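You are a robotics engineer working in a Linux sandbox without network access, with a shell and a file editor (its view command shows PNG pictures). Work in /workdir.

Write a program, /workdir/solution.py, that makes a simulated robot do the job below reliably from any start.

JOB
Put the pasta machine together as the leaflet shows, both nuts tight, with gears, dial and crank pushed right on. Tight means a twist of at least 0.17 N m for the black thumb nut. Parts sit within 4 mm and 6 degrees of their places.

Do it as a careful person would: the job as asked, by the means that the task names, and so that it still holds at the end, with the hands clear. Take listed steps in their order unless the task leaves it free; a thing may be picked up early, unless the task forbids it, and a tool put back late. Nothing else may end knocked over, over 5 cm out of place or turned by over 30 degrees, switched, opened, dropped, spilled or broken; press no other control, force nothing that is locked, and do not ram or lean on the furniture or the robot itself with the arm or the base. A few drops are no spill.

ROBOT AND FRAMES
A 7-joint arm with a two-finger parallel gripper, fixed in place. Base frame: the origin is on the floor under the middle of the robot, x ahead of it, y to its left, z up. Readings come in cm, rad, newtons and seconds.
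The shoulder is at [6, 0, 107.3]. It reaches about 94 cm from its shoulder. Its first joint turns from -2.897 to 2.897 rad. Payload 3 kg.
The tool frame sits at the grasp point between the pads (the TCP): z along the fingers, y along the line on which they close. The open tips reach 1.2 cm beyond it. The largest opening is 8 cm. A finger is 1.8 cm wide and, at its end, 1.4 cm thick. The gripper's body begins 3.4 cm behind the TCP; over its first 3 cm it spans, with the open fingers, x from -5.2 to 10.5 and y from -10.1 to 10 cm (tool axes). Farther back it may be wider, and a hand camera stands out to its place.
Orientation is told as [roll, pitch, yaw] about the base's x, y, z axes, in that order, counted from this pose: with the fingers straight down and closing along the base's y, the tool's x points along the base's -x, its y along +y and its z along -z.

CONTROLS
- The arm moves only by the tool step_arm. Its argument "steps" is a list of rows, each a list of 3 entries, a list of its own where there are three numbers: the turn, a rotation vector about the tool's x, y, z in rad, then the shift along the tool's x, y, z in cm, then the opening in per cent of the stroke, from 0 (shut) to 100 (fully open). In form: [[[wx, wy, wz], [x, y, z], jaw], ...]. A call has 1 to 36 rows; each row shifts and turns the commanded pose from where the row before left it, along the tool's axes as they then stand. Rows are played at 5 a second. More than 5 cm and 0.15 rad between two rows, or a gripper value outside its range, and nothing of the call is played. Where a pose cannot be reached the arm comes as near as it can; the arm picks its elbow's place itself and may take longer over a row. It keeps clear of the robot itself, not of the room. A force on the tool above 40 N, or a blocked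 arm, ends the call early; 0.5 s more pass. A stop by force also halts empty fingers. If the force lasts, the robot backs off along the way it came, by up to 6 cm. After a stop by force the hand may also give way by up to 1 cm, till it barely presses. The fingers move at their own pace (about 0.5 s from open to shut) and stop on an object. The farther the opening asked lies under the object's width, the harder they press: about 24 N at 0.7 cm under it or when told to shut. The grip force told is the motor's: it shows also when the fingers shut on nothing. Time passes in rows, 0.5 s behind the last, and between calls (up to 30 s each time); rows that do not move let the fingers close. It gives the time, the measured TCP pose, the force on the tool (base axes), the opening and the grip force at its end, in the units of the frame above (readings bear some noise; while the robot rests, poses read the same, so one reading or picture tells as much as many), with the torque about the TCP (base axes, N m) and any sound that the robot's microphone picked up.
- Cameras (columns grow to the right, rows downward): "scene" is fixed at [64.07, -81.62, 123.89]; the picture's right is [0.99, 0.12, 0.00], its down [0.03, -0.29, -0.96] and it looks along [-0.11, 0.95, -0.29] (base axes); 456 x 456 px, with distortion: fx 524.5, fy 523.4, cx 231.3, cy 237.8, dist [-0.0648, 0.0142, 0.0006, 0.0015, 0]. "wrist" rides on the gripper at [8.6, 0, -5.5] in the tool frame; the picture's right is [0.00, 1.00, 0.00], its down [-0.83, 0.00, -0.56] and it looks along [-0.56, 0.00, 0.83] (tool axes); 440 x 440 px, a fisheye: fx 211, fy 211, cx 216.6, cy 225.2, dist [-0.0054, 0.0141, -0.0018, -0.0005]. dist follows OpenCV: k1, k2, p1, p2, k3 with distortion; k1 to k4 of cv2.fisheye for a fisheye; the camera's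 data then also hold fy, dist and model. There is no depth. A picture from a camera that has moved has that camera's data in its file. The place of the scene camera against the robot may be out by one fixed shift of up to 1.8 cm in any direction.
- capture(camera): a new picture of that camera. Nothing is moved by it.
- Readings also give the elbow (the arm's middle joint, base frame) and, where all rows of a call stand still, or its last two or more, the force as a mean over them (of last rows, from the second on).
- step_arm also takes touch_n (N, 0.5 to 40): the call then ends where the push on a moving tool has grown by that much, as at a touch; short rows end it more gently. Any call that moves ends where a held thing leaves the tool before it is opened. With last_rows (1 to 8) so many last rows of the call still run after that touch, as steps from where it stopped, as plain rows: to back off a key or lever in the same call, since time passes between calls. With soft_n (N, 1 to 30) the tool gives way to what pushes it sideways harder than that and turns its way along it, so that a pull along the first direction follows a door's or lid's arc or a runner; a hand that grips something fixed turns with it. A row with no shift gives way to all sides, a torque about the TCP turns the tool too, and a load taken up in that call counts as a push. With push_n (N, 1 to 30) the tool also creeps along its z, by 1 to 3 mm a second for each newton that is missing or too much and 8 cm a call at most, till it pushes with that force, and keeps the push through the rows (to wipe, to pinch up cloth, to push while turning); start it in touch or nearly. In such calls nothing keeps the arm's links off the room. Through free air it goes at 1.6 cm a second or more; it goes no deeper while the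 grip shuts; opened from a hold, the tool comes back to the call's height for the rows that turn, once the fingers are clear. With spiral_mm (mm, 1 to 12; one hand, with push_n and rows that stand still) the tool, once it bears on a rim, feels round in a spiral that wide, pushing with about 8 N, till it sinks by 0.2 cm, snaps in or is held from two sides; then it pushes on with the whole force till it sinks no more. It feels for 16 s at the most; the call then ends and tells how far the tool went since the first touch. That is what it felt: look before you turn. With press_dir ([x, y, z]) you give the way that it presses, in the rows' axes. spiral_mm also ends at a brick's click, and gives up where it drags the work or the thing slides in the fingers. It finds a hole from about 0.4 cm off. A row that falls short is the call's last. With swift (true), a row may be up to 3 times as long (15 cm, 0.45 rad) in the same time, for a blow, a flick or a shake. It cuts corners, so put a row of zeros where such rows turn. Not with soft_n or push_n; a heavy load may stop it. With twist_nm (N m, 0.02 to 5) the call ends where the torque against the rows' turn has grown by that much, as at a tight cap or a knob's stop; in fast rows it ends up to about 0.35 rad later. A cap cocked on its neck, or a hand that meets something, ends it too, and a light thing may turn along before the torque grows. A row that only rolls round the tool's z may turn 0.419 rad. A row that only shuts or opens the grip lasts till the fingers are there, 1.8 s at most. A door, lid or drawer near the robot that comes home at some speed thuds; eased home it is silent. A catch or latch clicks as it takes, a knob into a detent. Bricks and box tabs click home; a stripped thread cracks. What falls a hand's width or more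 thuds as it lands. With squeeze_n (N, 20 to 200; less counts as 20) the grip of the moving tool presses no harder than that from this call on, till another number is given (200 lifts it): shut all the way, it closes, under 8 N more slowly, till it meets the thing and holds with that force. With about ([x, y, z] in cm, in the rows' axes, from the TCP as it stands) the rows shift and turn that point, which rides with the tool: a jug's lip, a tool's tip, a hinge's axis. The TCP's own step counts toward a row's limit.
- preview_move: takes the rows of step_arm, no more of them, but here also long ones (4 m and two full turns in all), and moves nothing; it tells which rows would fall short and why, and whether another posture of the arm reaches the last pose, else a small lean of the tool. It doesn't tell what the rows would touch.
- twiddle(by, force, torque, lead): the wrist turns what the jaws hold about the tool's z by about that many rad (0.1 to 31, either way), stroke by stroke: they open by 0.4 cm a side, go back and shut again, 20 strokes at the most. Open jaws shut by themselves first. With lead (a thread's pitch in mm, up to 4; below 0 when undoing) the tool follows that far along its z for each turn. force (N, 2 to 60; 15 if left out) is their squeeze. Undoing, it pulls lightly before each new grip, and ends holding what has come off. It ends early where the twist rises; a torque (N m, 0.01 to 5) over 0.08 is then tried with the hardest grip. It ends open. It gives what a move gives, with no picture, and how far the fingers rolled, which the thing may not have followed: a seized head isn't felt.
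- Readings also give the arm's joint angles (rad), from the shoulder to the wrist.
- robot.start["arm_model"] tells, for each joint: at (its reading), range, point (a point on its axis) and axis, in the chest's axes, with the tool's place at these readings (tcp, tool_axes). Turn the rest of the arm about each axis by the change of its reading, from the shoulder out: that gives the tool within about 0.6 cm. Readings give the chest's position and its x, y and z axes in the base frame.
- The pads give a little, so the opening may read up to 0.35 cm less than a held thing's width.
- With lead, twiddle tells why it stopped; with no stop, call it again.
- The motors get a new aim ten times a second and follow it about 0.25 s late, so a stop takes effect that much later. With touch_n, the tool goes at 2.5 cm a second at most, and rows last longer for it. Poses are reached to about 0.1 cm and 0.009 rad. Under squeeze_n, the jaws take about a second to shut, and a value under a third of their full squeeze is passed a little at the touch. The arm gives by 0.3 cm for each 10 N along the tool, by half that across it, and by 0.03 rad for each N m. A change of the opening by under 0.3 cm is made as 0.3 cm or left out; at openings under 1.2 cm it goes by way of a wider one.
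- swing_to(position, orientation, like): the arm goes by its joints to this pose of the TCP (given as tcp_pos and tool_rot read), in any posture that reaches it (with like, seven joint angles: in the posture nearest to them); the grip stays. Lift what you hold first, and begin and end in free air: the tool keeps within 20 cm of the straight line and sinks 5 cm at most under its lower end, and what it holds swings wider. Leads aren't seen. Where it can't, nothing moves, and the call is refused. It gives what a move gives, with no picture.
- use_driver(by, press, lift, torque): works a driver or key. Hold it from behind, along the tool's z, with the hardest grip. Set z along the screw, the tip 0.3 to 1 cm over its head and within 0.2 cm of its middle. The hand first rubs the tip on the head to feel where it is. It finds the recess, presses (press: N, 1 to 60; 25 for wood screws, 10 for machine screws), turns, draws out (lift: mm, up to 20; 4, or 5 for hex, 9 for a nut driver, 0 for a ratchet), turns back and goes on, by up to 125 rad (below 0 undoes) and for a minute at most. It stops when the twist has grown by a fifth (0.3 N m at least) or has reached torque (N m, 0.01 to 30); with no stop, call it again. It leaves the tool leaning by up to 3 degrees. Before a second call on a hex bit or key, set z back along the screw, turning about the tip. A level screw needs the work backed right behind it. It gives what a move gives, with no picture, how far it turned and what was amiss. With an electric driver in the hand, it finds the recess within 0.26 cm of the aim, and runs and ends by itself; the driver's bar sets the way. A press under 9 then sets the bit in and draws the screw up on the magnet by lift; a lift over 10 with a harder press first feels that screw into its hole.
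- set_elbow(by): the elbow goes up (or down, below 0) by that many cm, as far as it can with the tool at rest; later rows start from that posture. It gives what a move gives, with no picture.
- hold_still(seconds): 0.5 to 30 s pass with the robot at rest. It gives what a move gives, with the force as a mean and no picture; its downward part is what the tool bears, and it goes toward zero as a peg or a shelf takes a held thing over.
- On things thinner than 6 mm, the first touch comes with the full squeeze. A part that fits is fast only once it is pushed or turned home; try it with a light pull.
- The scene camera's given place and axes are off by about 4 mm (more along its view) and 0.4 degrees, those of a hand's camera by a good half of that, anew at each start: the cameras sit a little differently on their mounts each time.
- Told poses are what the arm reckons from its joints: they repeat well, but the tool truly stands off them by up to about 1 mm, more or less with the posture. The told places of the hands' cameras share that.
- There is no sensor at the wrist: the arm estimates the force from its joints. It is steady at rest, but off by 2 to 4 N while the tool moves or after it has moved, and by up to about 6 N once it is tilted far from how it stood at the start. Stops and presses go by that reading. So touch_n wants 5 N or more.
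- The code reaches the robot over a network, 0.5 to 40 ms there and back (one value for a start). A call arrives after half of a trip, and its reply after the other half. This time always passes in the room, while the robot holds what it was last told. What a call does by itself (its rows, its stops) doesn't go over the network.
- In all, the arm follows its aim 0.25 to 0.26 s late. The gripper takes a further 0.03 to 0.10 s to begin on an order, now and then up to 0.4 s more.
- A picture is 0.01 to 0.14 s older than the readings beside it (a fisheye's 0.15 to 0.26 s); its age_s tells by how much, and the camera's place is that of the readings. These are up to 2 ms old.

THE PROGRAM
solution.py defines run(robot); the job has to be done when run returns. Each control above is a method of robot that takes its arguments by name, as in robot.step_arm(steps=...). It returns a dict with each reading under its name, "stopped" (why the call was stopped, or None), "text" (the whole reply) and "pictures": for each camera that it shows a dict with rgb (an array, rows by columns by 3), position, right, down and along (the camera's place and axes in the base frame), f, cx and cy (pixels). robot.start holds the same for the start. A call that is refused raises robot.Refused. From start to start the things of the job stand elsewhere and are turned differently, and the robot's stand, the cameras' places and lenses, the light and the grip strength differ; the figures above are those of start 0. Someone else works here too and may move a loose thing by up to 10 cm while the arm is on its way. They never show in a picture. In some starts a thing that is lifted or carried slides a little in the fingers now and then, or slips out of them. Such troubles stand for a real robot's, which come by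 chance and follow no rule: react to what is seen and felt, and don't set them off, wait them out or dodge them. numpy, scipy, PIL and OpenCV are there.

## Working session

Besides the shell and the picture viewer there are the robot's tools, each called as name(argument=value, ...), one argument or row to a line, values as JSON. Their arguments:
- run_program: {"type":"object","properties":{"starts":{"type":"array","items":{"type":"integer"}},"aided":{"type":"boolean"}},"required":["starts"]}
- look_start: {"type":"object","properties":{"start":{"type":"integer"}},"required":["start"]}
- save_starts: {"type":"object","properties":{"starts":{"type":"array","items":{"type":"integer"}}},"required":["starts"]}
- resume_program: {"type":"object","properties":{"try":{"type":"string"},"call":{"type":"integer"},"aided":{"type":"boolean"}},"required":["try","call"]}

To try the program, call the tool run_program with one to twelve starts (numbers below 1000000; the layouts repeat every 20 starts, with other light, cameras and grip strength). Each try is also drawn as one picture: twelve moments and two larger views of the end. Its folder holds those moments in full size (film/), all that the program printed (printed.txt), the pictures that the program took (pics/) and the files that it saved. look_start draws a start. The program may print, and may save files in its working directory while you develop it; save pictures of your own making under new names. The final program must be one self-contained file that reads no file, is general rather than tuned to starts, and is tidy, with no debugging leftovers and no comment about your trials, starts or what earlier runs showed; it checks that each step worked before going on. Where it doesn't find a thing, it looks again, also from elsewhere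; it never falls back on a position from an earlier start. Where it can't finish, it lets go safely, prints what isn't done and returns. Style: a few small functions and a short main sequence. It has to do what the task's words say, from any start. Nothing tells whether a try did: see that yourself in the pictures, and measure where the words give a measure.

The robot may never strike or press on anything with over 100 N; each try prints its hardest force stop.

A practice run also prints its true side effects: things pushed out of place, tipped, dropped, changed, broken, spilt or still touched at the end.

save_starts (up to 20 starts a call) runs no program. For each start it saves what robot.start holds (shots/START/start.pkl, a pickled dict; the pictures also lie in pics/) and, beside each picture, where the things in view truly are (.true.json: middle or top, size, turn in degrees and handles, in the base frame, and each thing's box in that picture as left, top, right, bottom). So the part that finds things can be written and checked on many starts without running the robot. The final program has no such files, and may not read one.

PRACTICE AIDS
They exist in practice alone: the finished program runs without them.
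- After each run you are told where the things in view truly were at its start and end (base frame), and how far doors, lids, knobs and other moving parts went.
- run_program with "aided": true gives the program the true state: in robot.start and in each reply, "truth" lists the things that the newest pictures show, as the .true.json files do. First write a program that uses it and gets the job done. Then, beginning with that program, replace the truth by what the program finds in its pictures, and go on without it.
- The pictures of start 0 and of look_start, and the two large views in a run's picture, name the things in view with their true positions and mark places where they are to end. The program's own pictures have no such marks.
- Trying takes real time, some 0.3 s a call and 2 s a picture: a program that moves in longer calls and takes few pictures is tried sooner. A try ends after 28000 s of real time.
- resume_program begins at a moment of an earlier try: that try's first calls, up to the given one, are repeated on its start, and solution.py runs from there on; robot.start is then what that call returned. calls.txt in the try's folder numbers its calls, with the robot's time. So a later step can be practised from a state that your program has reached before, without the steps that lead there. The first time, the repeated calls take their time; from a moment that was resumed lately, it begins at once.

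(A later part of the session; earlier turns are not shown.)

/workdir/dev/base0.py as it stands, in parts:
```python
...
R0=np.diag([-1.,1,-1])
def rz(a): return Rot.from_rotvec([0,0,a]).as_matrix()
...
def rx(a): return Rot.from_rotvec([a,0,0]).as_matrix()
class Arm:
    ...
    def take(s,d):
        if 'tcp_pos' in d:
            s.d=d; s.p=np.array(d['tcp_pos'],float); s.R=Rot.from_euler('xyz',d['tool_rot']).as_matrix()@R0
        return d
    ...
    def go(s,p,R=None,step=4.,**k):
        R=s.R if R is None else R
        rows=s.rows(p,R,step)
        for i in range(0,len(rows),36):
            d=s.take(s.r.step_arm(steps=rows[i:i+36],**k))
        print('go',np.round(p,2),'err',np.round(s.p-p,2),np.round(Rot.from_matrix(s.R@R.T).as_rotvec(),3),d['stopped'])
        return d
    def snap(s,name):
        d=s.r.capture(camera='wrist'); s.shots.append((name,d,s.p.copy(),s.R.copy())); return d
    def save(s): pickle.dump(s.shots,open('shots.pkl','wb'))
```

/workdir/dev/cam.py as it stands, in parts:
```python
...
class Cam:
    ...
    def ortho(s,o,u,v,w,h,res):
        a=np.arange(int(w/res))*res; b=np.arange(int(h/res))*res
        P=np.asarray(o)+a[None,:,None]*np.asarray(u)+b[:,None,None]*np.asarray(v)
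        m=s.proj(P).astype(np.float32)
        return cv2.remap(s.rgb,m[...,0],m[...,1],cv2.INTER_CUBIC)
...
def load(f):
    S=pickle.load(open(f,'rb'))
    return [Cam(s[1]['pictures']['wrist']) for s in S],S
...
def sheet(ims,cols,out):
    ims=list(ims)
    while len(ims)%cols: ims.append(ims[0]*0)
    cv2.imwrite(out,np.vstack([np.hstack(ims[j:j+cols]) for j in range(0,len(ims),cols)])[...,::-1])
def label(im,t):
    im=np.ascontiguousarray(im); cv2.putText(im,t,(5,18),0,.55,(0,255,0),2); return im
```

View /workdir/v/a.png

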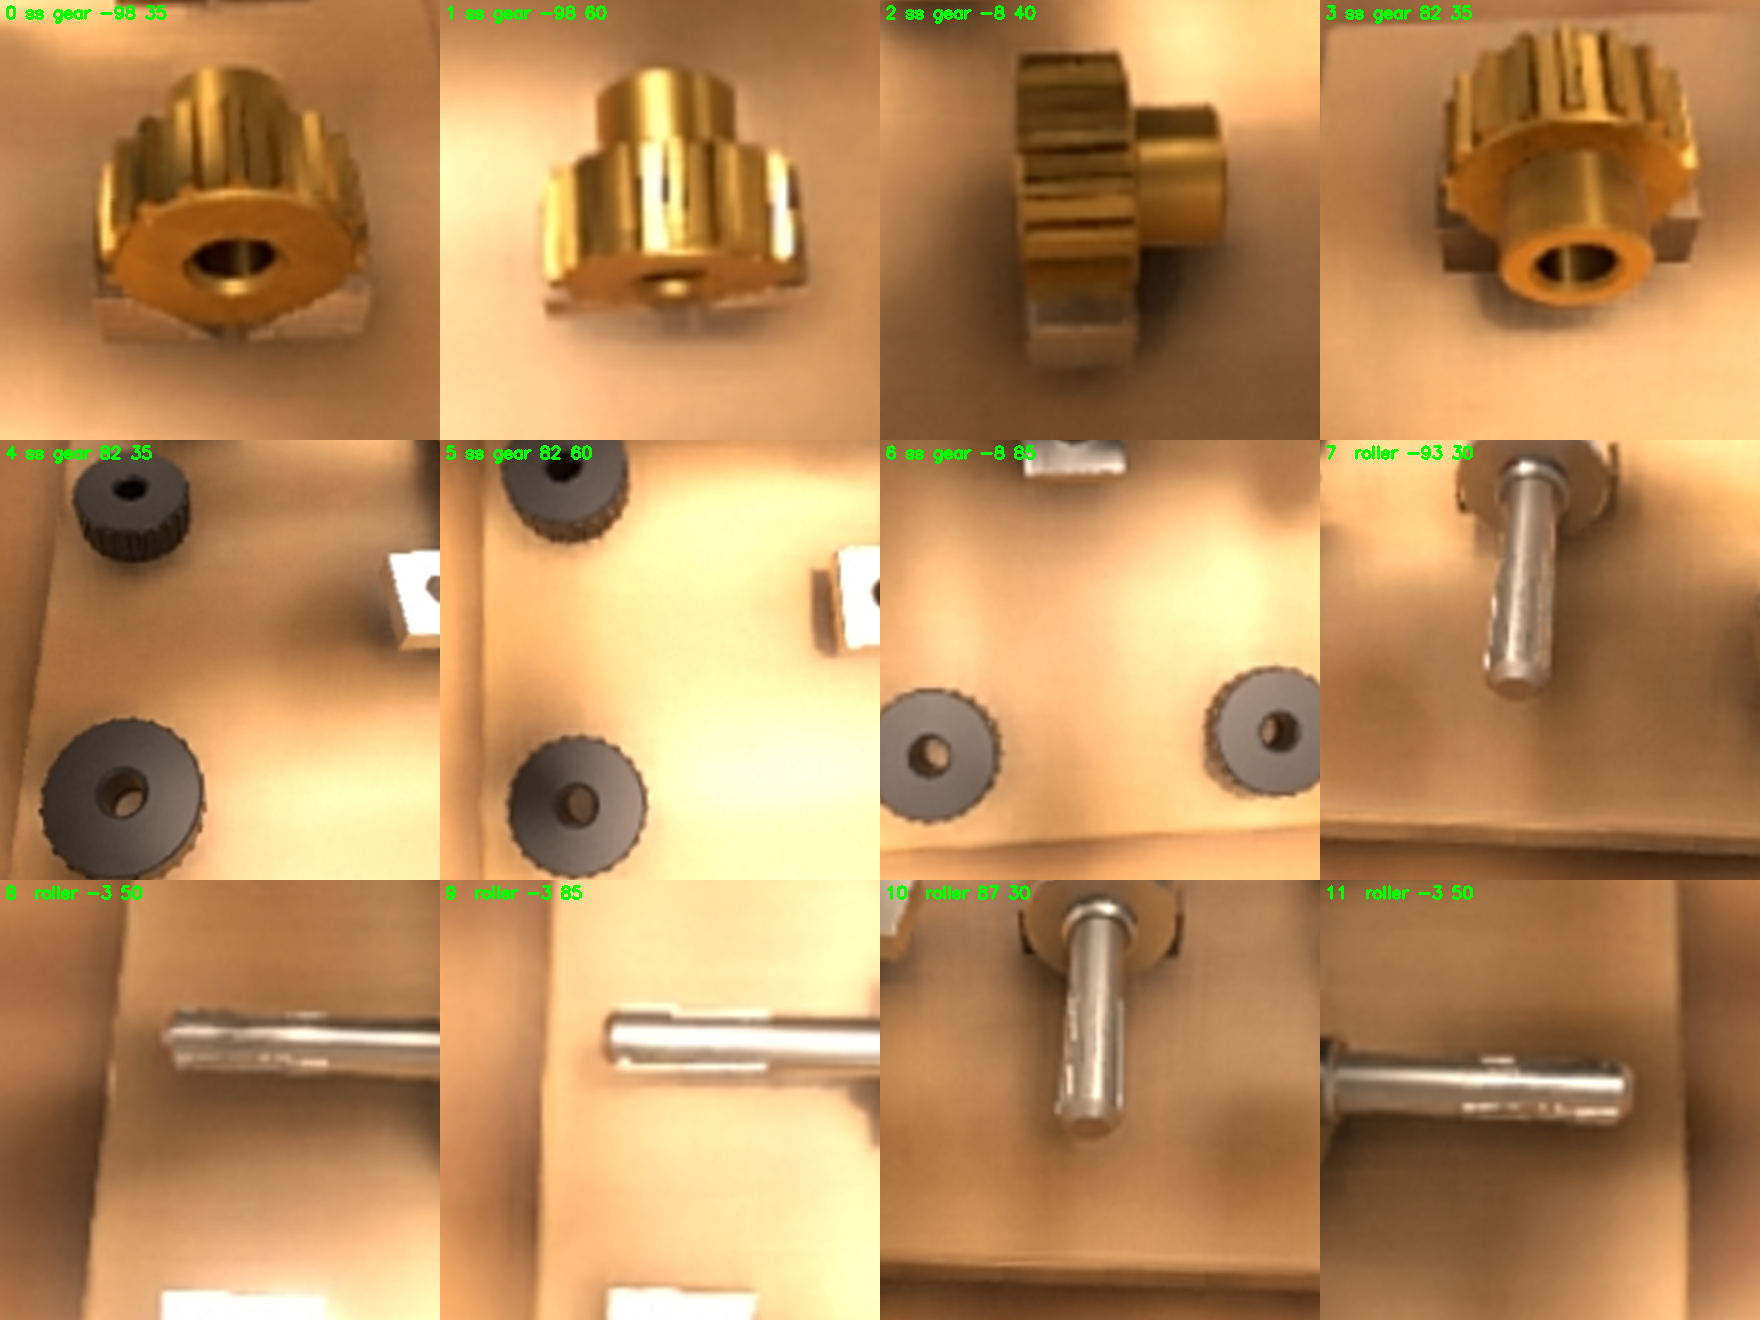

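View /workdir/v/b.png

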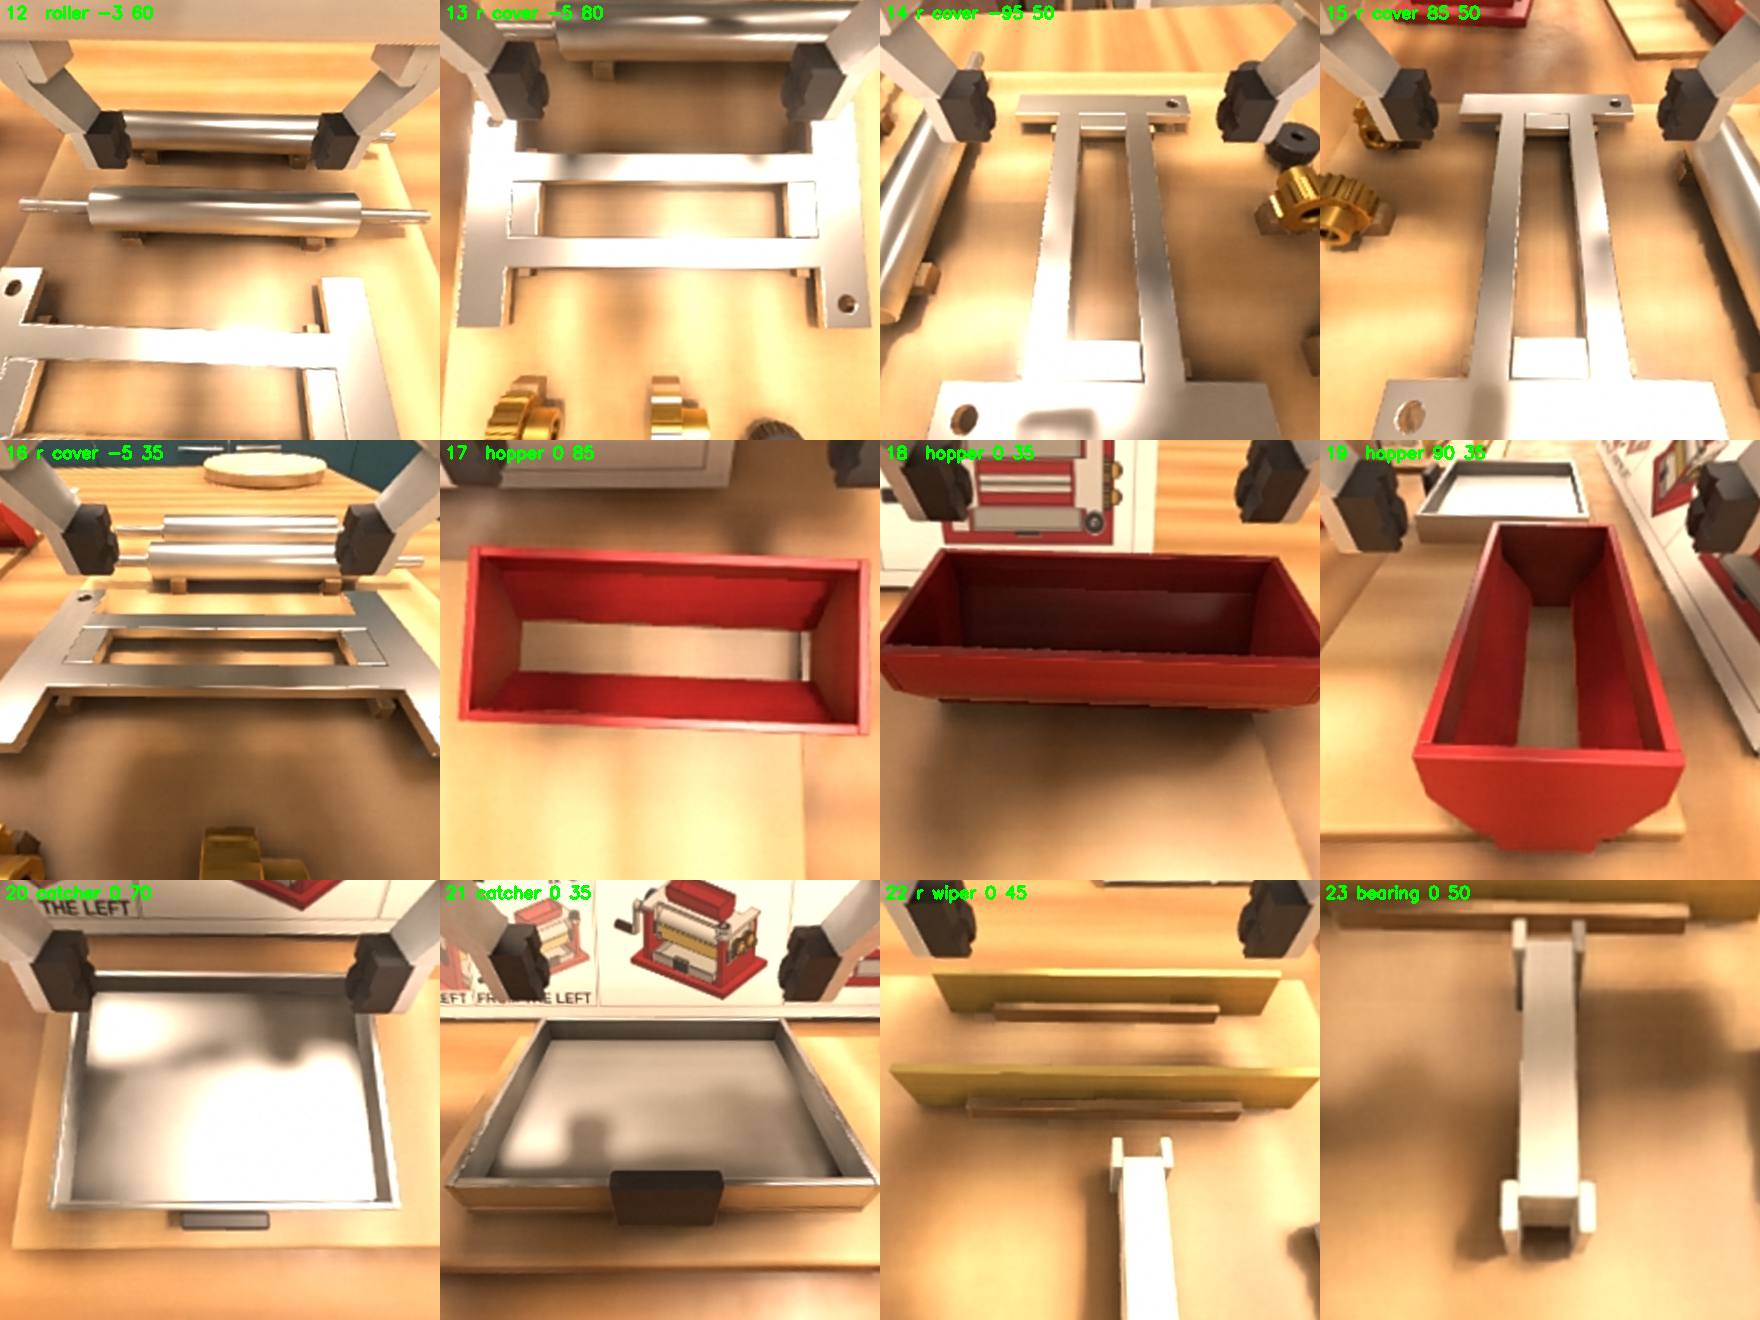

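View /workdir/v/c.png

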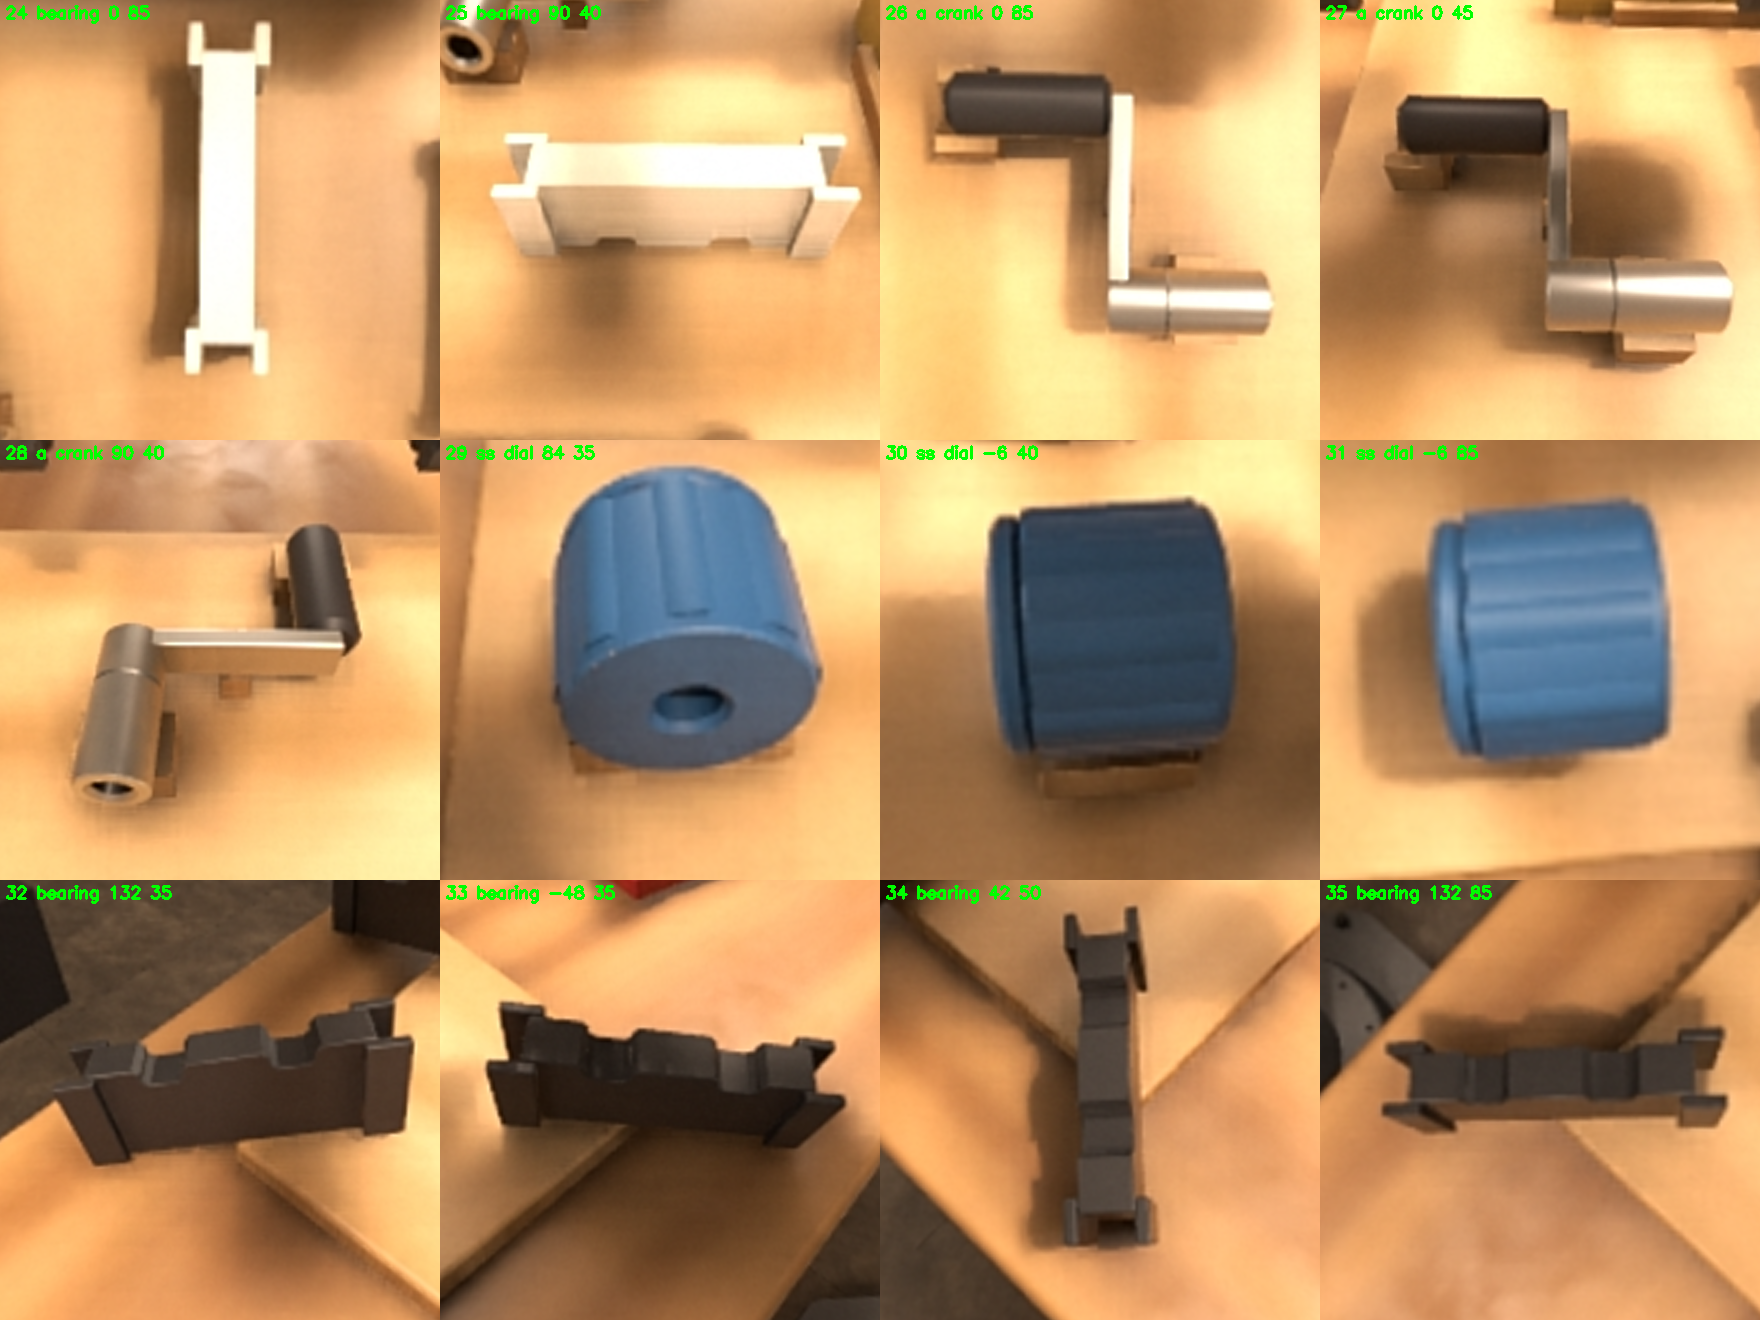

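```bash
cd /workdir; cat dev/base0.py > solution.py; cat >> solution.py <<'EOF'
import io,contextlib
def run(robot):
    a=Arm(robot); L=open('log.txt','w')
    def st(rows,tag,**k):
        p0=a.p.copy(); R0_=a.R.copy()
        d=a.take(robot.step_arm(steps=rows,**k))
        print(tag,'dp',np.round(R0_.T@(a.p-p0),2),'dw',np.round(Rot.from_matrix(R0_.T@a.R).as_rotvec(),3),'p',a.p,'F',d['contact_force'],d['wrist_torque'],'w',d['width'],d['grasp_force'],d['clock'],d['stopped'],file=L); return d
    a.go([44,-15,95],R0)
    Z=[0,0,0]
    for i in range(3): st([[Z,Z,100]],'zero')
    for s in (.02,.02,.02,.02,-.02,-.02,-.02,-.02,.05,.05,-.05,-.05,.1,.1,-.1,-.1,.3,-.3,1,-1,1,-1,3,-3,3,-3): st([[Z,[s,0,0],100]],f'x{s}')
    for s in (.003,.003,-.003,-.003,.01,-.01): st([[[0,0,s],Z,100]],f'wz{s}')
    for i in range(2):
        st([[Z,[0,0,.3],100]]*10,'down'); st([[Z,[0,0,-.3],100]]*10,'up')
    for j in (50,20,10,5,3,0): st([[Z,Z,j]],f'jaw{j}')
    a.jaw=0; a.snap('shut')
    a.go([36,-15,78]); 
    d=st([[Z,[0,0,.2],0]]*20,'touch',touch_n=6); print(d['text'],file=L)
    st([[Z,Z,0]]*3,'still')
    for i in range(4): st([[Z,[0,0,.1],0]],'press')
    st([[Z,[0,0,-1],0]],'up')
    d=st([[Z,[0,0,.05],0]]*30,'touch',touch_n=6)
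    st([[Z,[0,0,-1],0]],'up')
    d=st([[Z,Z,0]]*10,'push',push_n=8);print(d['text'],file=L)
    st([[Z,[0,0,-1],0]],'up')
    # push the frame sideways at its wall
    fy=np.radians(-101); B=rz(fy); f=np.array([44.0,-0.6,74.5])
    a.go([a.p[0],a.p[1],92]); a.go(f+B@[11.5,0,17],rz(fy+np.pi/2)@R0); a.go(f+B@[11.5,0,5.2]); 
    for i in range(22): st([[Z,list(a.R.T@B@[-.15,0,0]),0]],'side')
    a.snap('x')
    a.go(a.p+B@[2,0,0]);a.go(a.p+[0,0,12])
    a.save(); L.close()
EOF
```

```text
(no output)
```

run_program(
  starts=[14],
  aided=true,
)

```text
start 14: the program ran to its end; ended at 77 s after 87 calls; force stops 2, the hardest at 269 N; side effects: none; picture: runs/006_start14/film.png
truly, at the start (base frame, cm): pasta machine frame middle [44.0, -0.6, 80.6], turned -101.0 degrees; lower bearing middle [31.5, 27.5, 76.4], turned 86.0 degrees; upper bearing middle [48.5, 25.7, 76.5], turned -90.0 degrees; roller wiper middle [54.7, 26.7, 76.4], turned -91.0 degrees; pasta roller middle [56.6, -37.1, 76.9], turned 177.0 degrees; brass gear middle [39.8, -28.2, 76.9], turned 82.0 degrees; lower bearing middle [31.6, 17.6, 76.5], turned 132.0 degrees; upper bearing middle [46.6, 19.3, 76.5], turned -91.0 degrees; roller wiper middle [59.7, 26.6, 76.4], turned -91.0 degrees; pasta roller middle [62.6, -37.7, 76.9], turned 177.0 degrees; brass gear middle [39.3, -34.2, 76.9], turned 81.0 degrees; thickness dial middle [35.8, 32.3, 77.2], turned 84.0 degrees; pasta crank middle [45.2, 34.2, 76.9], turned 179.0 degrees; roller cover middle [48.3, -34.4, 76.4], turned -95.0 degrees; feed hopper middle [66.3, -13.0, 77.2], turned 88.0 degrees; flour catcher middle [63.5, 5.5, 76.6], turned -90.0 degrees
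truly, at the end (base frame, cm): pasta machine frame middle [44.2, 0.6, 80.6], turned -100.0 degrees; lower bearing middle [31.5, 27.5, 76.4], turned 86.0 degrees; upper bearing middle [48.5, 25.7, 76.5], turned -90.0 degrees; roller wiper middle [54.7, 26.7, 76.4], turned -91.0 degrees; pasta roller middle [56.6, -37.1, 76.9], turned 177.0 degrees; brass gear middle [39.8, -28.2, 76.9], turned 82.0 degrees; lower bearing middle [31.6, 17.6, 76.5], turned 132.0 degrees; upper bearing middle [46.6, 19.3, 76.5], turned -91.0 degrees; roller wiper middle [59.7, 26.6, 76.4], turned -91.0 degrees; pasta roller middle [62.6, -37.7, 76.9], turned 177.0 degrees; brass gear middle [39.3, -34.2, 76.9], turned 81.0 degrees; thickness dial middle [35.8, 32.3, 77.2], turned 84.0 degrees; pasta crank middle [45.2, 34.2, 76.9], turned 179.0 degrees; roller cover middle [48.3, -34.4, 76.4], turned -95.0 degrees; feed hopper middle [66.3, -13.0, 77.2], turned 88.0 degrees; flour catcher middle [63.5, 5.5, 76.6], turned -90.0 degrees
go [ 44 -15  95] err [0.01 0.04 0.01] [ 0.     0.    -0.002] None
go [ 36 -15  78] err [2.46 0.08 5.25] [ 0.005  0.002 -0.   ] stopped in row 5: the force on the tool passed its limit at 269 N (the readings are from after the stop); the commanded pose is now the measured one
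go [ 38.48 -15.    92.  ] err [ 0.06 -0.05  0.11] [-0.002 -0.002 -0.   ] None
go [ 41.81 -11.89  91.5 ] err [ 0.02  0.11 -0.04] [-0.002  0.005 -0.002] None
go [ 41.81 -11.89  79.7 ] err [-0.05 -0.02  0.01] [ 0.005 -0.004  0.002] None
go [ 42.03 -10.97  79.84] err [ 0.03  0.35 -0.12] [-0.005  0.003  0.01 ] None
go [ 42.06 -10.62  91.72] err [-0.02 -0.01 -0.06] [-0.004 -0.001 -0.001] None
```

```bash
cd /workdir; cat runs/006*/log.txt | grep -v -E '^(chest|elbow|joint)'
```

```text
zero dp [-0.   -0.01 -0.04] dw [0. 0. 0.] p [ 44.01 -14.97  95.05] F [-0.1, -1.4, -0.3] [0.17, 0.03, -0.07] w 7.99 0.0 1.9 None
zero dp [ 0.    0.   -0.01] dw [0. 0. 0.] p [ 44.01 -14.97  95.06] F [-0.1, -1.4, -0.4] [0.17, 0.04, -0.08] w 7.99 0.1 2.6 None
zero dp [0.   0.   0.01] dw [0. 0. 0.] p [ 44.01 -14.97  95.05] F [-0.1, -1.5, -0.4] [0.17, 0.04, -0.07] w 7.99 0.1 3.3 None
x0.02 dp [0. 0. 0.] dw [0. 0. 0.] p [ 44.01 -14.97  95.05] F [-0.1, -1.4, -0.3] [0.17, 0.04, -0.06] w 7.99 0.1 4.0 None
x0.02 dp [0. 0. 0.] dw [0. 0. 0.] p [ 44.01 -14.97  95.05] F [-0.1, -1.4, -0.3] [0.17, 0.03, -0.07] w 7.99 0.1 4.7 None
x0.02 dp [0. 0. 0.] dw [0. 0. 0.] p [ 44.01 -14.97  95.05] F [-0.1, -1.4, -0.3] [0.16, 0.03, -0.07] w 7.99 0.1 5.5 None
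x0.02 dp [ 0.07 -0.07  0.02] dw [ 0.    -0.002 -0.   ] p [ 43.94 -15.04  95.03] F [1.1, -1.5, 0.2] [0.07, 0.03, -0.15] w 7.99 0.2 6.2 None
x-0.02 dp [0.   0.01 0.01] dw [-0.     0.002  0.   ] p [ 43.94 -15.03  95.02] F [1.2, -1.5, 0.2] [0.07, 0.03, -0.16] w 7.99 0.1 6.9 None
x-0.02 dp [-0.05  0.06 -0.01] dw [0. 0. 0.] p [ 43.99 -14.97  95.03] F [-0.1, -0.7, 0.9] [0.02, -0.14, -0.13] w 7.99 0.1 7.6 None
x-0.02 dp [-0.01  0.   -0.01] dw [0. 0. 0.] p [ 44.   -14.97  95.04] F [0.0, -0.6, 1.0] [0.02, -0.14, -0.12] w 7.99 0.1 8.3 None
x-0.02 dp [0. 0. 0.] dw [0. 0. 0.] p [ 44.   -14.97  95.04] F [0.0, -0.7, 0.9] [0.03, -0.14, -0.13] w 7.99 0.0 9.1 None
x0.05 dp [0. 0. 0.] dw [0. 0. 0.] p [ 44.   -14.97  95.04] F [0.0, -0.6, 0.9] [0.01, -0.14, -0.13] w 7.99 0.1 9.8 None
x0.05 dp [ 0.09 -0.06  0.  ] dw [ 0.    -0.002 -0.   ] p [ 43.91 -15.03  95.04] F [-1.3, 0.1, 0.2] [-0.03, -0.24, -0.01] w 7.99 0.0 10.5 None
x-0.05 dp [-0.01  0.01  0.01] dw [-0.     0.002  0.   ] p [ 43.92 -15.02  95.03] F [-1.2, 0.1, 0.1] [-0.02, -0.22, -0.01] w 7.99 0.0 11.2 None
x-0.05 dp [-0.07  0.03  0.01] dw [0. 0. 0.] p [ 43.99 -14.99  95.02] F [-1.2, -0.7, -0.2] [0.02, -0.26, 0.01] w 7.99 0.0 11.9 None
x0.1 dp [ 0.07 -0.06  0.01] dw [ 0.    -0.002 -0.   ] p [ 43.92 -15.05  95.01] F [-1.0, -0.7, 0.2] [0.04, -0.24, 0.02] w 7.99 0.0 12.7 None
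x0.1 dp [ 0.14  0.05 -0.05] dw [0. 0. 0.] p [ 43.78 -15.    95.06] F [0.9, -0.6, -0.4] [0.05, -0.03, 0.02] w 7.99 0.1 13.4 None
x-0.1 dp [-0.15 -0.03  0.05] dw [-0.     0.002  0.   ] p [ 43.93 -15.03  95.01] F [0.9, -0.3, 0.5] [0.02, 0.01, 0.0] w 7.99 0.1 14.1 None
x-0.1 dp [-0.07  0.06 -0.01] dw [0. 0. 0.] p [ 44.   -14.97  95.02] F [0.6, -0.7, 0.1] [-0.01, -0.09, -0.08] w 7.99 0.0 14.8 None
x0.3 dp [ 0.26  0.02 -0.01] dw [ 0.    -0.002 -0.   ] p [ 43.74 -14.95  95.03] F [-0.6, -0.4, 1.1] [0.08, -0.16, -0.05] w 7.99 0.2 15.5 None
x-0.3 dp [-0.25 -0.06  0.01] dw [-0.     0.002  0.   ] p [ 43.99 -15.01  95.02] F [-0.6, -0.1, -0.3] [-0.03, -0.28, 0.01] w 7.99 0.1 16.2 None
x1 dp [1.02 0.05 0.  ] dw [ 0.    -0.002 -0.   ] p [ 42.97 -14.96  95.02] F [1.1, -1.0, 1.2] [0.11, -0.15, -0.2] w 7.99 0.1 17.0 None
x-1 dp [-1.06  0.02  0.01] dw [-0.     0.002  0.   ] p [ 44.03 -14.94  95.01] F [-1.0, 0.0, 0.3] [-0.08, -0.1, -0.13] w 7.99 0.1 17.7 None
x1 dp [ 1.03 -0.08  0.03] dw [ 0.    -0.002 -0.   ] p [ 43.   -15.02  94.98] F [0.2, 0.8, -1.0] [-0.08, -0.14, -0.11] w 7.99 0.0 18.4 None
x-1 dp [-0.96  0.04 -0.03] dw [-0.     0.002  0.   ] p [ 43.96 -14.98  95.01] F [-2.0, 0.0, 1.4] [0.08, -0.39, -0.16] w 7.99 0.0 19.1 None
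x3 dp [ 2.92 -0.03  0.03] dw [-0.    -0.004  0.   ] p [ 41.04 -15.    94.98] F [-2.0, -0.2, 1.5] [0.17, -0.39, -0.06] w 7.99 0.0 19.9 None
x-3 dp [-2.95  0.03  0.01] dw [-0.     0.006 -0.002] p [ 43.99 -14.98  94.98] F [-1.0, -0.8, -0.7] [-0.05, -0.24, -0.09] w 7.99 0.0 20.6 None
x3 dp [ 3.04 -0.05 -0.  ] dw [ 0.    -0.005  0.002] p [ 40.95 -15.03  94.99] F [0.5, -0.5, 0.2] [0.09, -0.13, -0.02] w 7.99 0.0 21.3 None
x-3 dp [-3.07  0.03  0.03] dw [-0.     0.005 -0.   ] p [ 44.02 -15.01  94.97] F [-0.4, 0.6, 1.1] [-0.16, -0.18, -0.14] w 7.99 0.1 22.0 None
wz0.003 dp [0.01 0.04 0.  ] dw [ 0.    -0.002  0.   ] p [ 44.01 -14.97  94.97] F [-1.2, 1.1, 0.1] [-0.18, -0.22, -0.09] w 7.99 0.1 22.7 None
wz0.003 dp [ 0.    0.   -0.01] dw [0. 0. 0.] p [ 44.01 -14.97  94.98] F [-1.2, 1.1, 0.1] [-0.17, -0.22, -0.09] w 7.99 0.0 23.4 None
wz-0.003 dp [0.   0.   0.01] dw [0. 0. 0.] p [ 44.01 -14.97  94.97] F [-1.2, 1.1, 0.1] [-0.18, -0.24, -0.09] w 7.99 0.1 24.2 None
wz-0.003 dp [ 0.    0.   -0.01] dw [0. 0. 0.] p [ 44.01 -14.97  94.98] F [-1.2, 1.1, 0.1] [-0.16, -0.22, -0.09] w 7.99 0.1 24.9 None
wz0.01 dp [0. 0. 0.] dw [0.    0.    0.008] p [ 44.01 -14.97  94.98] F [-0.8, 1.4, 0.3] [-0.22, -0.11, -0.15] w 7.99 0.0 25.6 None
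wz-0.01 dp [0.   0.   0.01] dw [ 0.     0.    -0.008] p [ 44.01 -14.97  94.97] F [-0.5, 2.5, -0.6] [-0.34, -0.15, -0.16] w 7.99 0.1 26.3 None
down dp [-0.03 -0.04  2.97] dw [0. 0. 0.] p [ 44.04 -15.01  92.  ] F [1.9, 0.2, 1.0] [0.06, 0.18, 0.03] w 7.99 0.0 28.9 None
up dp [ 0.02 -0.   -3.01] dw [0. 0. 0.] p [ 44.02 -15.01  95.01] F [0.8, 0.2, -0.2] [-0.06, 0.11, -0.22] w 7.99 0.0 31.4 None
down dp [0.05 0.01 3.02] dw [0. 0. 0.] p [ 43.97 -15.    91.99] F [-0.8, 0.6, 1.0] [0.04, -0.23, -0.05] w 7.99 0.1 33.9 None
up dp [ 0.01 -0.03 -3.03] dw [0. 0. 0.] p [ 43.96 -15.03  95.02] F [0.3, 1.5, 0.9] [-0.15, -0.11, -0.17] w 7.99 0.0 36.4 None
jaw50 dp [ 0.    0.01 -0.01] dw [0. 0. 0.] p [ 43.96 -15.02  95.03] F [0.3, 1.5, 0.9] [-0.15, -0.12, -0.17] w 4.0 0.1 37.3 None
jaw20 dp [0. 0. 0.] dw [0. 0. 0.] p [ 43.96 -15.02  95.03] F [0.4, 1.5, 0.9] [-0.15, -0.11, -0.17] w 1.6 0.1 38.2 None
jaw10 dp [0. 0. 0.] dw [0. 0. 0.] p [ 43.96 -15.02  95.03] F [0.3, 1.5, 0.9] [-0.15, -0.11, -0.17] w 0.8 0.1 39.2 None
jaw5 dp [0. 0. 0.] dw [0. 0. 0.] p [ 43.96 -15.02  95.03] F [0.3, 1.5, 0.9] [-0.16, -0.1, -0.17] w 0.39 0.2 40.1 None
jaw3 dp [0. 0. 0.] dw [0. 0. 0.] p [ 43.96 -15.02  95.03] F [0.3, 1.5, 0.9] [-0.15, -0.11, -0.17] w 0.39 0.1 40.8 None
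jaw0 dp [0. 0. 0.] dw [0. 0. 0.] p [ 43.96 -15.02  95.03] F [0.3, 1.5, 0.8] [-0.15, -0.12, -0.18] w 0.0 20.3 42.0 None
touch dp [-0.01 -0.08  0.01] dw [-0.004 -0.002 -0.004] p [ 38.47 -15.    83.24] F [-0.8, 0.5, 4.1] [0.14, -0.06, 0.02] w 0.0 0.1 44.6 stopped in row 2: the force on the tool changed by as much as was asked; the commanded pose now lies on the row's line, as far along as the tool got
clock: 44.6
tcp_pos: [38.47, -15.0, 83.24]
tool_rot: [0.009, 0.0, 0.002]
contact_force: [-0.8, 0.5, 4.1]
wrist_torque: [0.14, -0.06, 0.02]
width: 0.0
grasp_force: 0.1
stops so far: 1, the hardest at 269 N
stopped in row 2: the force on the tool changed by as much as was asked; the commanded pose now lies on the row's line, as far along as the tool got
still dp [-0.01  0.01  0.  ] dw [ 0.002 -0.     0.002] p [ 38.48 -14.99  83.24] F [0.2, 1.4, 1.6] [-0.12, -0.01, -0.05] w 0.0 0.0 45.7 None
press dp [0.01 0.01 0.02] dw [-0.004  0.     0.   ] p [ 38.47 -14.98  83.22] F [0.5, 1.9, 2.4] [-0.07, 0.0, -0.07] w 0.0 0.0 46.4 None
press dp [-0.01  0.01  0.02] dw [-0.003  0.     0.   ] p [ 38.48 -14.97  83.2 ] F [0.4, 0.9, 5.5] [0.19, -0.08, -0.04] w 0.0 0.0 47.1 None
press dp [0.   0.02 0.05] dw [-0.005 -0.002 -0.   ] p [ 38.48 -14.95  83.15] F [-0.9, 0.6, 7.2] [0.38, -0.14, 0.04] w 0.0 0.1 47.8 None
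press dp [-0.02 -0.    0.01] dw [-0.     0.001 -0.004] p [ 38.5  -14.95  83.14] F [-1.1, 3.0, 6.2] [0.19, -0.2, 0.06] w 0.0 0.1 48.6 None
up dp [-0.02 -0.03 -0.72] dw [0.014 0.001 0.004] p [ 38.52 -14.99  83.86] F [0.6, 0.0, 0.6] [-0.09, -0.22, -0.22] w 0.0 0.1 49.4 None
touch dp [0.03 0.02 0.64] dw [-0.006  0.     0.   ] p [ 38.49 -14.97  83.22] F [-1.0, 0.6, 1.6] [-0.01, -0.2, -0.02] w 0.0 0.1 53.2 stopped in row 16: the force on the tool changed by as much as was asked; the commanded pose now lies on the row's line, as far along as the tool got
up dp [-0.07 -0.06 -0.98] dw [0. 0. 0.] p [ 38.56 -15.04  84.2 ] F [-0.4, -0.6, -0.4] [0.07, -0.17, -0.13] w 0.0 0.0 53.9 None
push dp [0.02 0.08 0.99] dw [0. 0. 0.] p [ 38.54 -14.95  83.21] F [-2.1, -0.3, 0.5] [0.15, -0.44, -0.13] w 0.0 0.0 55.5 stopped in row 6: the force on the tool passed its limit at 40 N (the readings are from after the stop); the commanded pose is now the measured one
clock: 55.5
tcp_pos: [38.54, -14.95, 83.21]
tool_rot: [0.011, 0.0, 0.0]
contact_force: [-2.1, -0.3, 0.5]
mean force: [-1.8, -0.26, 2.1]
wrist_torque: [0.15, -0.44, -0.13]
width: 0.0
grasp_force: 0.0
stops so far: 2, the hardest at 269 N
stopped in row 6: the force on the tool passed its limit at 40 N (the readings are from after the stop); the commanded pose is now the measured one
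up dp [ 0.06 -0.04 -0.96] dw [0. 0. 0.] p [ 38.48 -15.    84.17] F [0.0, -0.9, 0.3] [0.14, -0.14, -0.2] w 0.0 0.0 56.3 None
side dp [-0.01  0.15  0.01] dw [ 0.001  0.    -0.002] p [ 41.8  -11.77  79.7 ] F [1.0, -0.2, 0.5] [0.05, -0.03, 0.08] w 0.0 0.1 60.0 None
side dp [ 0.01  0.13 -0.03] dw [0. 0. 0.] p [ 41.81 -11.64  79.73] F [0.3, -1.4, -1.5] [0.15, -0.05, -0.03] w 0.0 0.1 60.7 None
side dp [-0.04  0.16  0.  ] dw [0. 0. 0.] p [ 41.88 -11.49  79.73] F [0.6, -3.9, -1.4] [0.37, -0.08, -0.11] w 0.0 0.1 61.4 None
side dp [0.01 0.14 0.02] dw [0. 0. 0.] p [ 41.9  -11.35  79.71] F [-0.3, -2.5, -1.7] [0.22, -0.12, -0.09] w 0.0 0.1 62.1 None
side dp [-0.    0.13  0.  ] dw [0. 0. 0.] p [ 41.93 -11.22  79.71] F [0.7, -2.0, -0.3] [0.14, -0.02, -0.1] w 0.0 0.0 62.8 None
side dp [-0.02  0.16 -0.01] dw [0. 0. 0.] p [ 41.98 -11.07  79.72] F [0.9, -2.0, 0.0] [0.2, -0.09, -0.08] w 0.0 0.1 63.5 None
side dp [0.01 0.22 0.  ] dw [0. 0. 0.] p [ 42.01 -10.85  79.72] F [0.3, -1.6, -1.0] [0.03, -0.14, -0.2] w 0.0 0.1 64.3 None
side dp [-0.01  0.11  0.01] dw [0. 0. 0.] p [ 42.04 -10.74  79.71] F [-0.1, -0.7, -1.9] [0.13, -0.2, -0.17] w 0.0 0.1 65.0 None
side dp [ 0.01  0.17 -0.02] dw [0. 0. 0.] p [ 42.06 -10.57  79.73] F [-1.2, -2.4, 0.1] [0.44, -0.23, -0.19] w 0.0 0.1 65.7 None
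side dp [-0.01  0.11  0.11] dw [0. 0. 0.] p [ 42.09 -10.46  79.62] F [0.9, -1.5, 0.2] [0.2, 0.06, -0.16] w 0.0 0.0 66.4 None
side dp [-0.    0.15 -0.11] dw [-0.    -0.     0.002] p [ 42.12 -10.31  79.73] F [-0.9, -1.9, 0.7] [0.14, -0.23, -0.14] w 0.0 0.0 67.2 None
side dp [-0.    0.08  0.06] dw [-0.003 -0.002  0.002] p [ 42.14 -10.23  79.67] F [-1.4, -4.2, 1.5] [0.16, -0.25, -0.16] w 0.0 0.0 67.9 None
side dp [0.03 0.04 0.  ] dw [-0.004  0.003  0.005] p [ 42.12 -10.19  79.67] F [0.1, -8.2, -0.1] [0.3, -0.16, -0.34] w 0.0 0.1 68.6 None
side dp [-0.03  0.12 -0.1 ] dw [-0.003 -0.001  0.004] p [ 42.17 -10.08  79.77] F [-2.7, -8.0, 4.4] [0.31, -0.51, -0.41] w 0.0 0.0 69.3 None
side dp [-0.    0.14 -0.06] dw [ 0.    -0.002 -0.   ] p [42.2  -9.94 79.83] F [-2.3, -8.1, 5.4] [0.32, -0.46, -0.5] w 0.0 0.1 70.0 None
side dp [-0.03  0.08  0.02] dw [ 0.    -0.002  0.001] p [42.24 -9.87 79.81] F [-2.9, -11.6, 4.7] [0.49, -0.37, -0.43] w 0.0 0.0 70.8 None
side dp [-0.01  0.15 -0.04] dw [ 0.002  0.    -0.001] p [42.28 -9.73 79.85] F [-2.7, -8.8, 4.6] [0.13, -0.27, -0.33] w 0.0 0.0 71.5 None
side dp [0.   0.01 0.  ] dw [-0.002 -0.     0.001] p [42.28 -9.72 79.85] F [-2.4, -10.5, 5.6] [0.13, -0.34, -0.34] w 0.0 0.0 72.2 None
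side dp [0.02 0.28 0.04] dw [-0.     0.    -0.001] p [42.32 -9.44 79.81] F [-4.4, -9.8, 5.7] [0.3, -0.4, -0.22] w 0.0 0.0 72.9 None
side dp [-0.02  0.13 -0.02] dw [ 0.002 -0.     0.   ] p [42.37 -9.32 79.83] F [-1.8, -10.6, 2.8] [0.19, -0.26, -0.25] w 0.0 0.0 73.6 None
side dp [ 0.03  0.18 -0.01] dw [-0.     0.    -0.002] p [42.38 -9.14 79.84] F [-1.9, -9.8, 3.4] [0.22, -0.32, -0.38] w 0.0 0.0 74.3 None
side dp [-0.    0.13  0.  ] dw [0.001 0.002 0.   ] p [42.41 -9.01 79.84] F [-1.5, -9.3, 2.4] [0.24, -0.2, -0.4] w 0.0 0.1 75.1 None
```

```bash
cd /workdir
cat dev/base0.py > solution.py; cat >> solution.py <<'EOF'
def run(robot):
    a=Arm(robot)
    sc=robot.start['pictures']['scene']; c=sc['position']; al=sc['along']; h=al*[1,1,0]; h/=np.linalg.norm(h)
    base=np.arctan2(h[1],h[0])
    p=c+h*34+[0,0,-6]
    for k,dy in enumerate([-np.pi/2,0,-np.pi/2,-np.pi]):
        if k==2: a.jaw=0
        a.go(p,rz(base+dy)@R0); robot.hold_still(seconds=.5)
        a.shots.append(('s',robot.capture(camera='scene'),a.p.copy(),a.R.copy()))
    a.jaw=100
    a.go(p+[0,0,-4],rz(base-np.pi/2)@rx(-1.45)@R0); robot.hold_still(seconds=.5)
    a.shots.append(('s',robot.capture(camera='scene'),a.p.copy(),a.R.copy()))
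    a.save()
EOF
```

```text
(no output)
```

run_program(
  starts=[12],
  aided=true,
)

```text
start 12: the program ran to its end; ended at 19 s after 15 calls; force stops 0; side effects: none; picture: runs/007_start12/film.png
truly, at the start (base frame, cm): pasta machine frame middle [39.7, 39.4, 80.6], turned -30.0 degrees; lower bearing middle [11.7, 54.5, 76.5], turned -44.0 degrees; upper bearing middle [-2.7, 62.2, 76.5], turned 59.0 degrees; roller wiper middle [22.6, 68.4, 76.4], turned -44.0 degrees; pasta roller middle [65.2, 24.6, 76.9], turned -133.0 degrees; brass gear middle [47.6, 17.4, 76.9], turned 132.0 degrees; lower bearing middle [11.5, 48.7, 76.5], turned -35.0 degrees; upper bearing middle [20.5, 53.3, 76.5], turned -160.0 degrees; roller wiper middle [26.0, 71.9, 76.4], turned -44.0 degrees; pasta roller middle [69.4, 28.8, 76.9], turned -133.0 degrees; brass gear middle [51.8, 13.2, 76.9], turned 132.0 degrees; thickness dial middle [5.4, 58.6, 77.2], turned 133.0 degrees; pasta crank middle [10.5, 66.7, 76.9], turned -134.0 degrees; roller cover middle [57.7, 20.0, 76.4], turned -45.0 degrees; feed hopper middle [56.2, 47.7, 77.2], turned -45.0 degrees; flour catcher middle [44.5, 59.4, 76.6], turned -45.0 degrees
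truly, at the end (base frame, cm): pasta machine frame middle [39.7, 39.4, 80.6], turned -30.0 degrees; lower bearing middle [11.7, 54.5, 76.5], turned -44.0 degrees; upper bearing middle [-2.7, 62.2, 76.5], turned 59.0 degrees; roller wiper middle [22.6, 68.4, 76.4], turned -44.0 degrees; pasta roller middle [65.2, 24.6, 76.9], turned -133.0 degrees; brass gear middle [47.6, 17.4, 76.9], turned 132.0 degrees; lower bearing middle [11.5, 48.7, 76.5], turned -35.0 degrees; upper bearing middle [20.5, 53.3, 76.5], turned -160.0 degrees; roller wiper middle [26.0, 71.9, 76.4], turned -44.0 degrees; pasta roller middle [69.4, 28.8, 76.9], turned -133.0 degrees; brass gear middle [51.8, 13.2, 76.9], turned 132.0 degrees; thickness dial middle [5.4, 58.6, 77.2], turned 133.0 degrees; pasta crank middle [10.5, 66.7, 76.9], turned -134.0 degrees; roller cover middle [57.7, 20.0, 76.4], turned -45.0 degrees; feed hopper middle [56.2, 47.7, 77.2], turned -45.0 degrees; flour catcher middle [44.5, 59.4, 76.6], turned -45.0 degrees
go [ 43.43 -11.67 112.11] err [ 0.   -0.01  0.01] [ 0.004  0.002 -0.003] None
go [ 43.43 -11.67 112.11] err [ 0.   -0.01 -0.05] [-0.002 -0.003  0.008] None
go [ 43.43 -11.67 112.11] err [-0.02 -0.07  0.02] [-0.002 -0.    -0.008] None
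go [ 43.43 -11.67 112.11] err [ 0.    0.09 -0.06] [-0.002  0.002 -0.002] None
go [ 43.43 -11.67 108.11] err [0.03 0.   0.08] [0.002 0.004 0.007] None
```

```bash
cd /workdir/dev; python3 -c "
from cam import *
import glob
S=pickle.load(open(glob.glob('../runs/007*/shots.pkl')[0],'rb'))
ims=[]
for k,(n,d,p,R) in enumerate(S):
    c=Cam(d['pictures']['scene'])
    u,v=[(R[:,0],R[:,2]),(R[:,1],R[:,2]),(R[:,0],R[:,2]),(R[:,1],R[:,2]),(R[:,0],R[:,1])][k]
    o=p-12*u-(18 if k<4 else 12)*v
    if k==4: o=o-3.4*R[:,2]
    im=c.ortho(o,u,v,24,24,.04)
    for g in range(0,600,50):
        im[g,::4]=(0,255,0); im[::4,g]=(0,255,0)
    im[:,300]=(255,255,0); im[450 if k<4 else 300]=(255,255,0)
    ims.append(label(im,str(k)))
sheet(ims,3,'../v/a.png')
"
```

```text
(no output)
```

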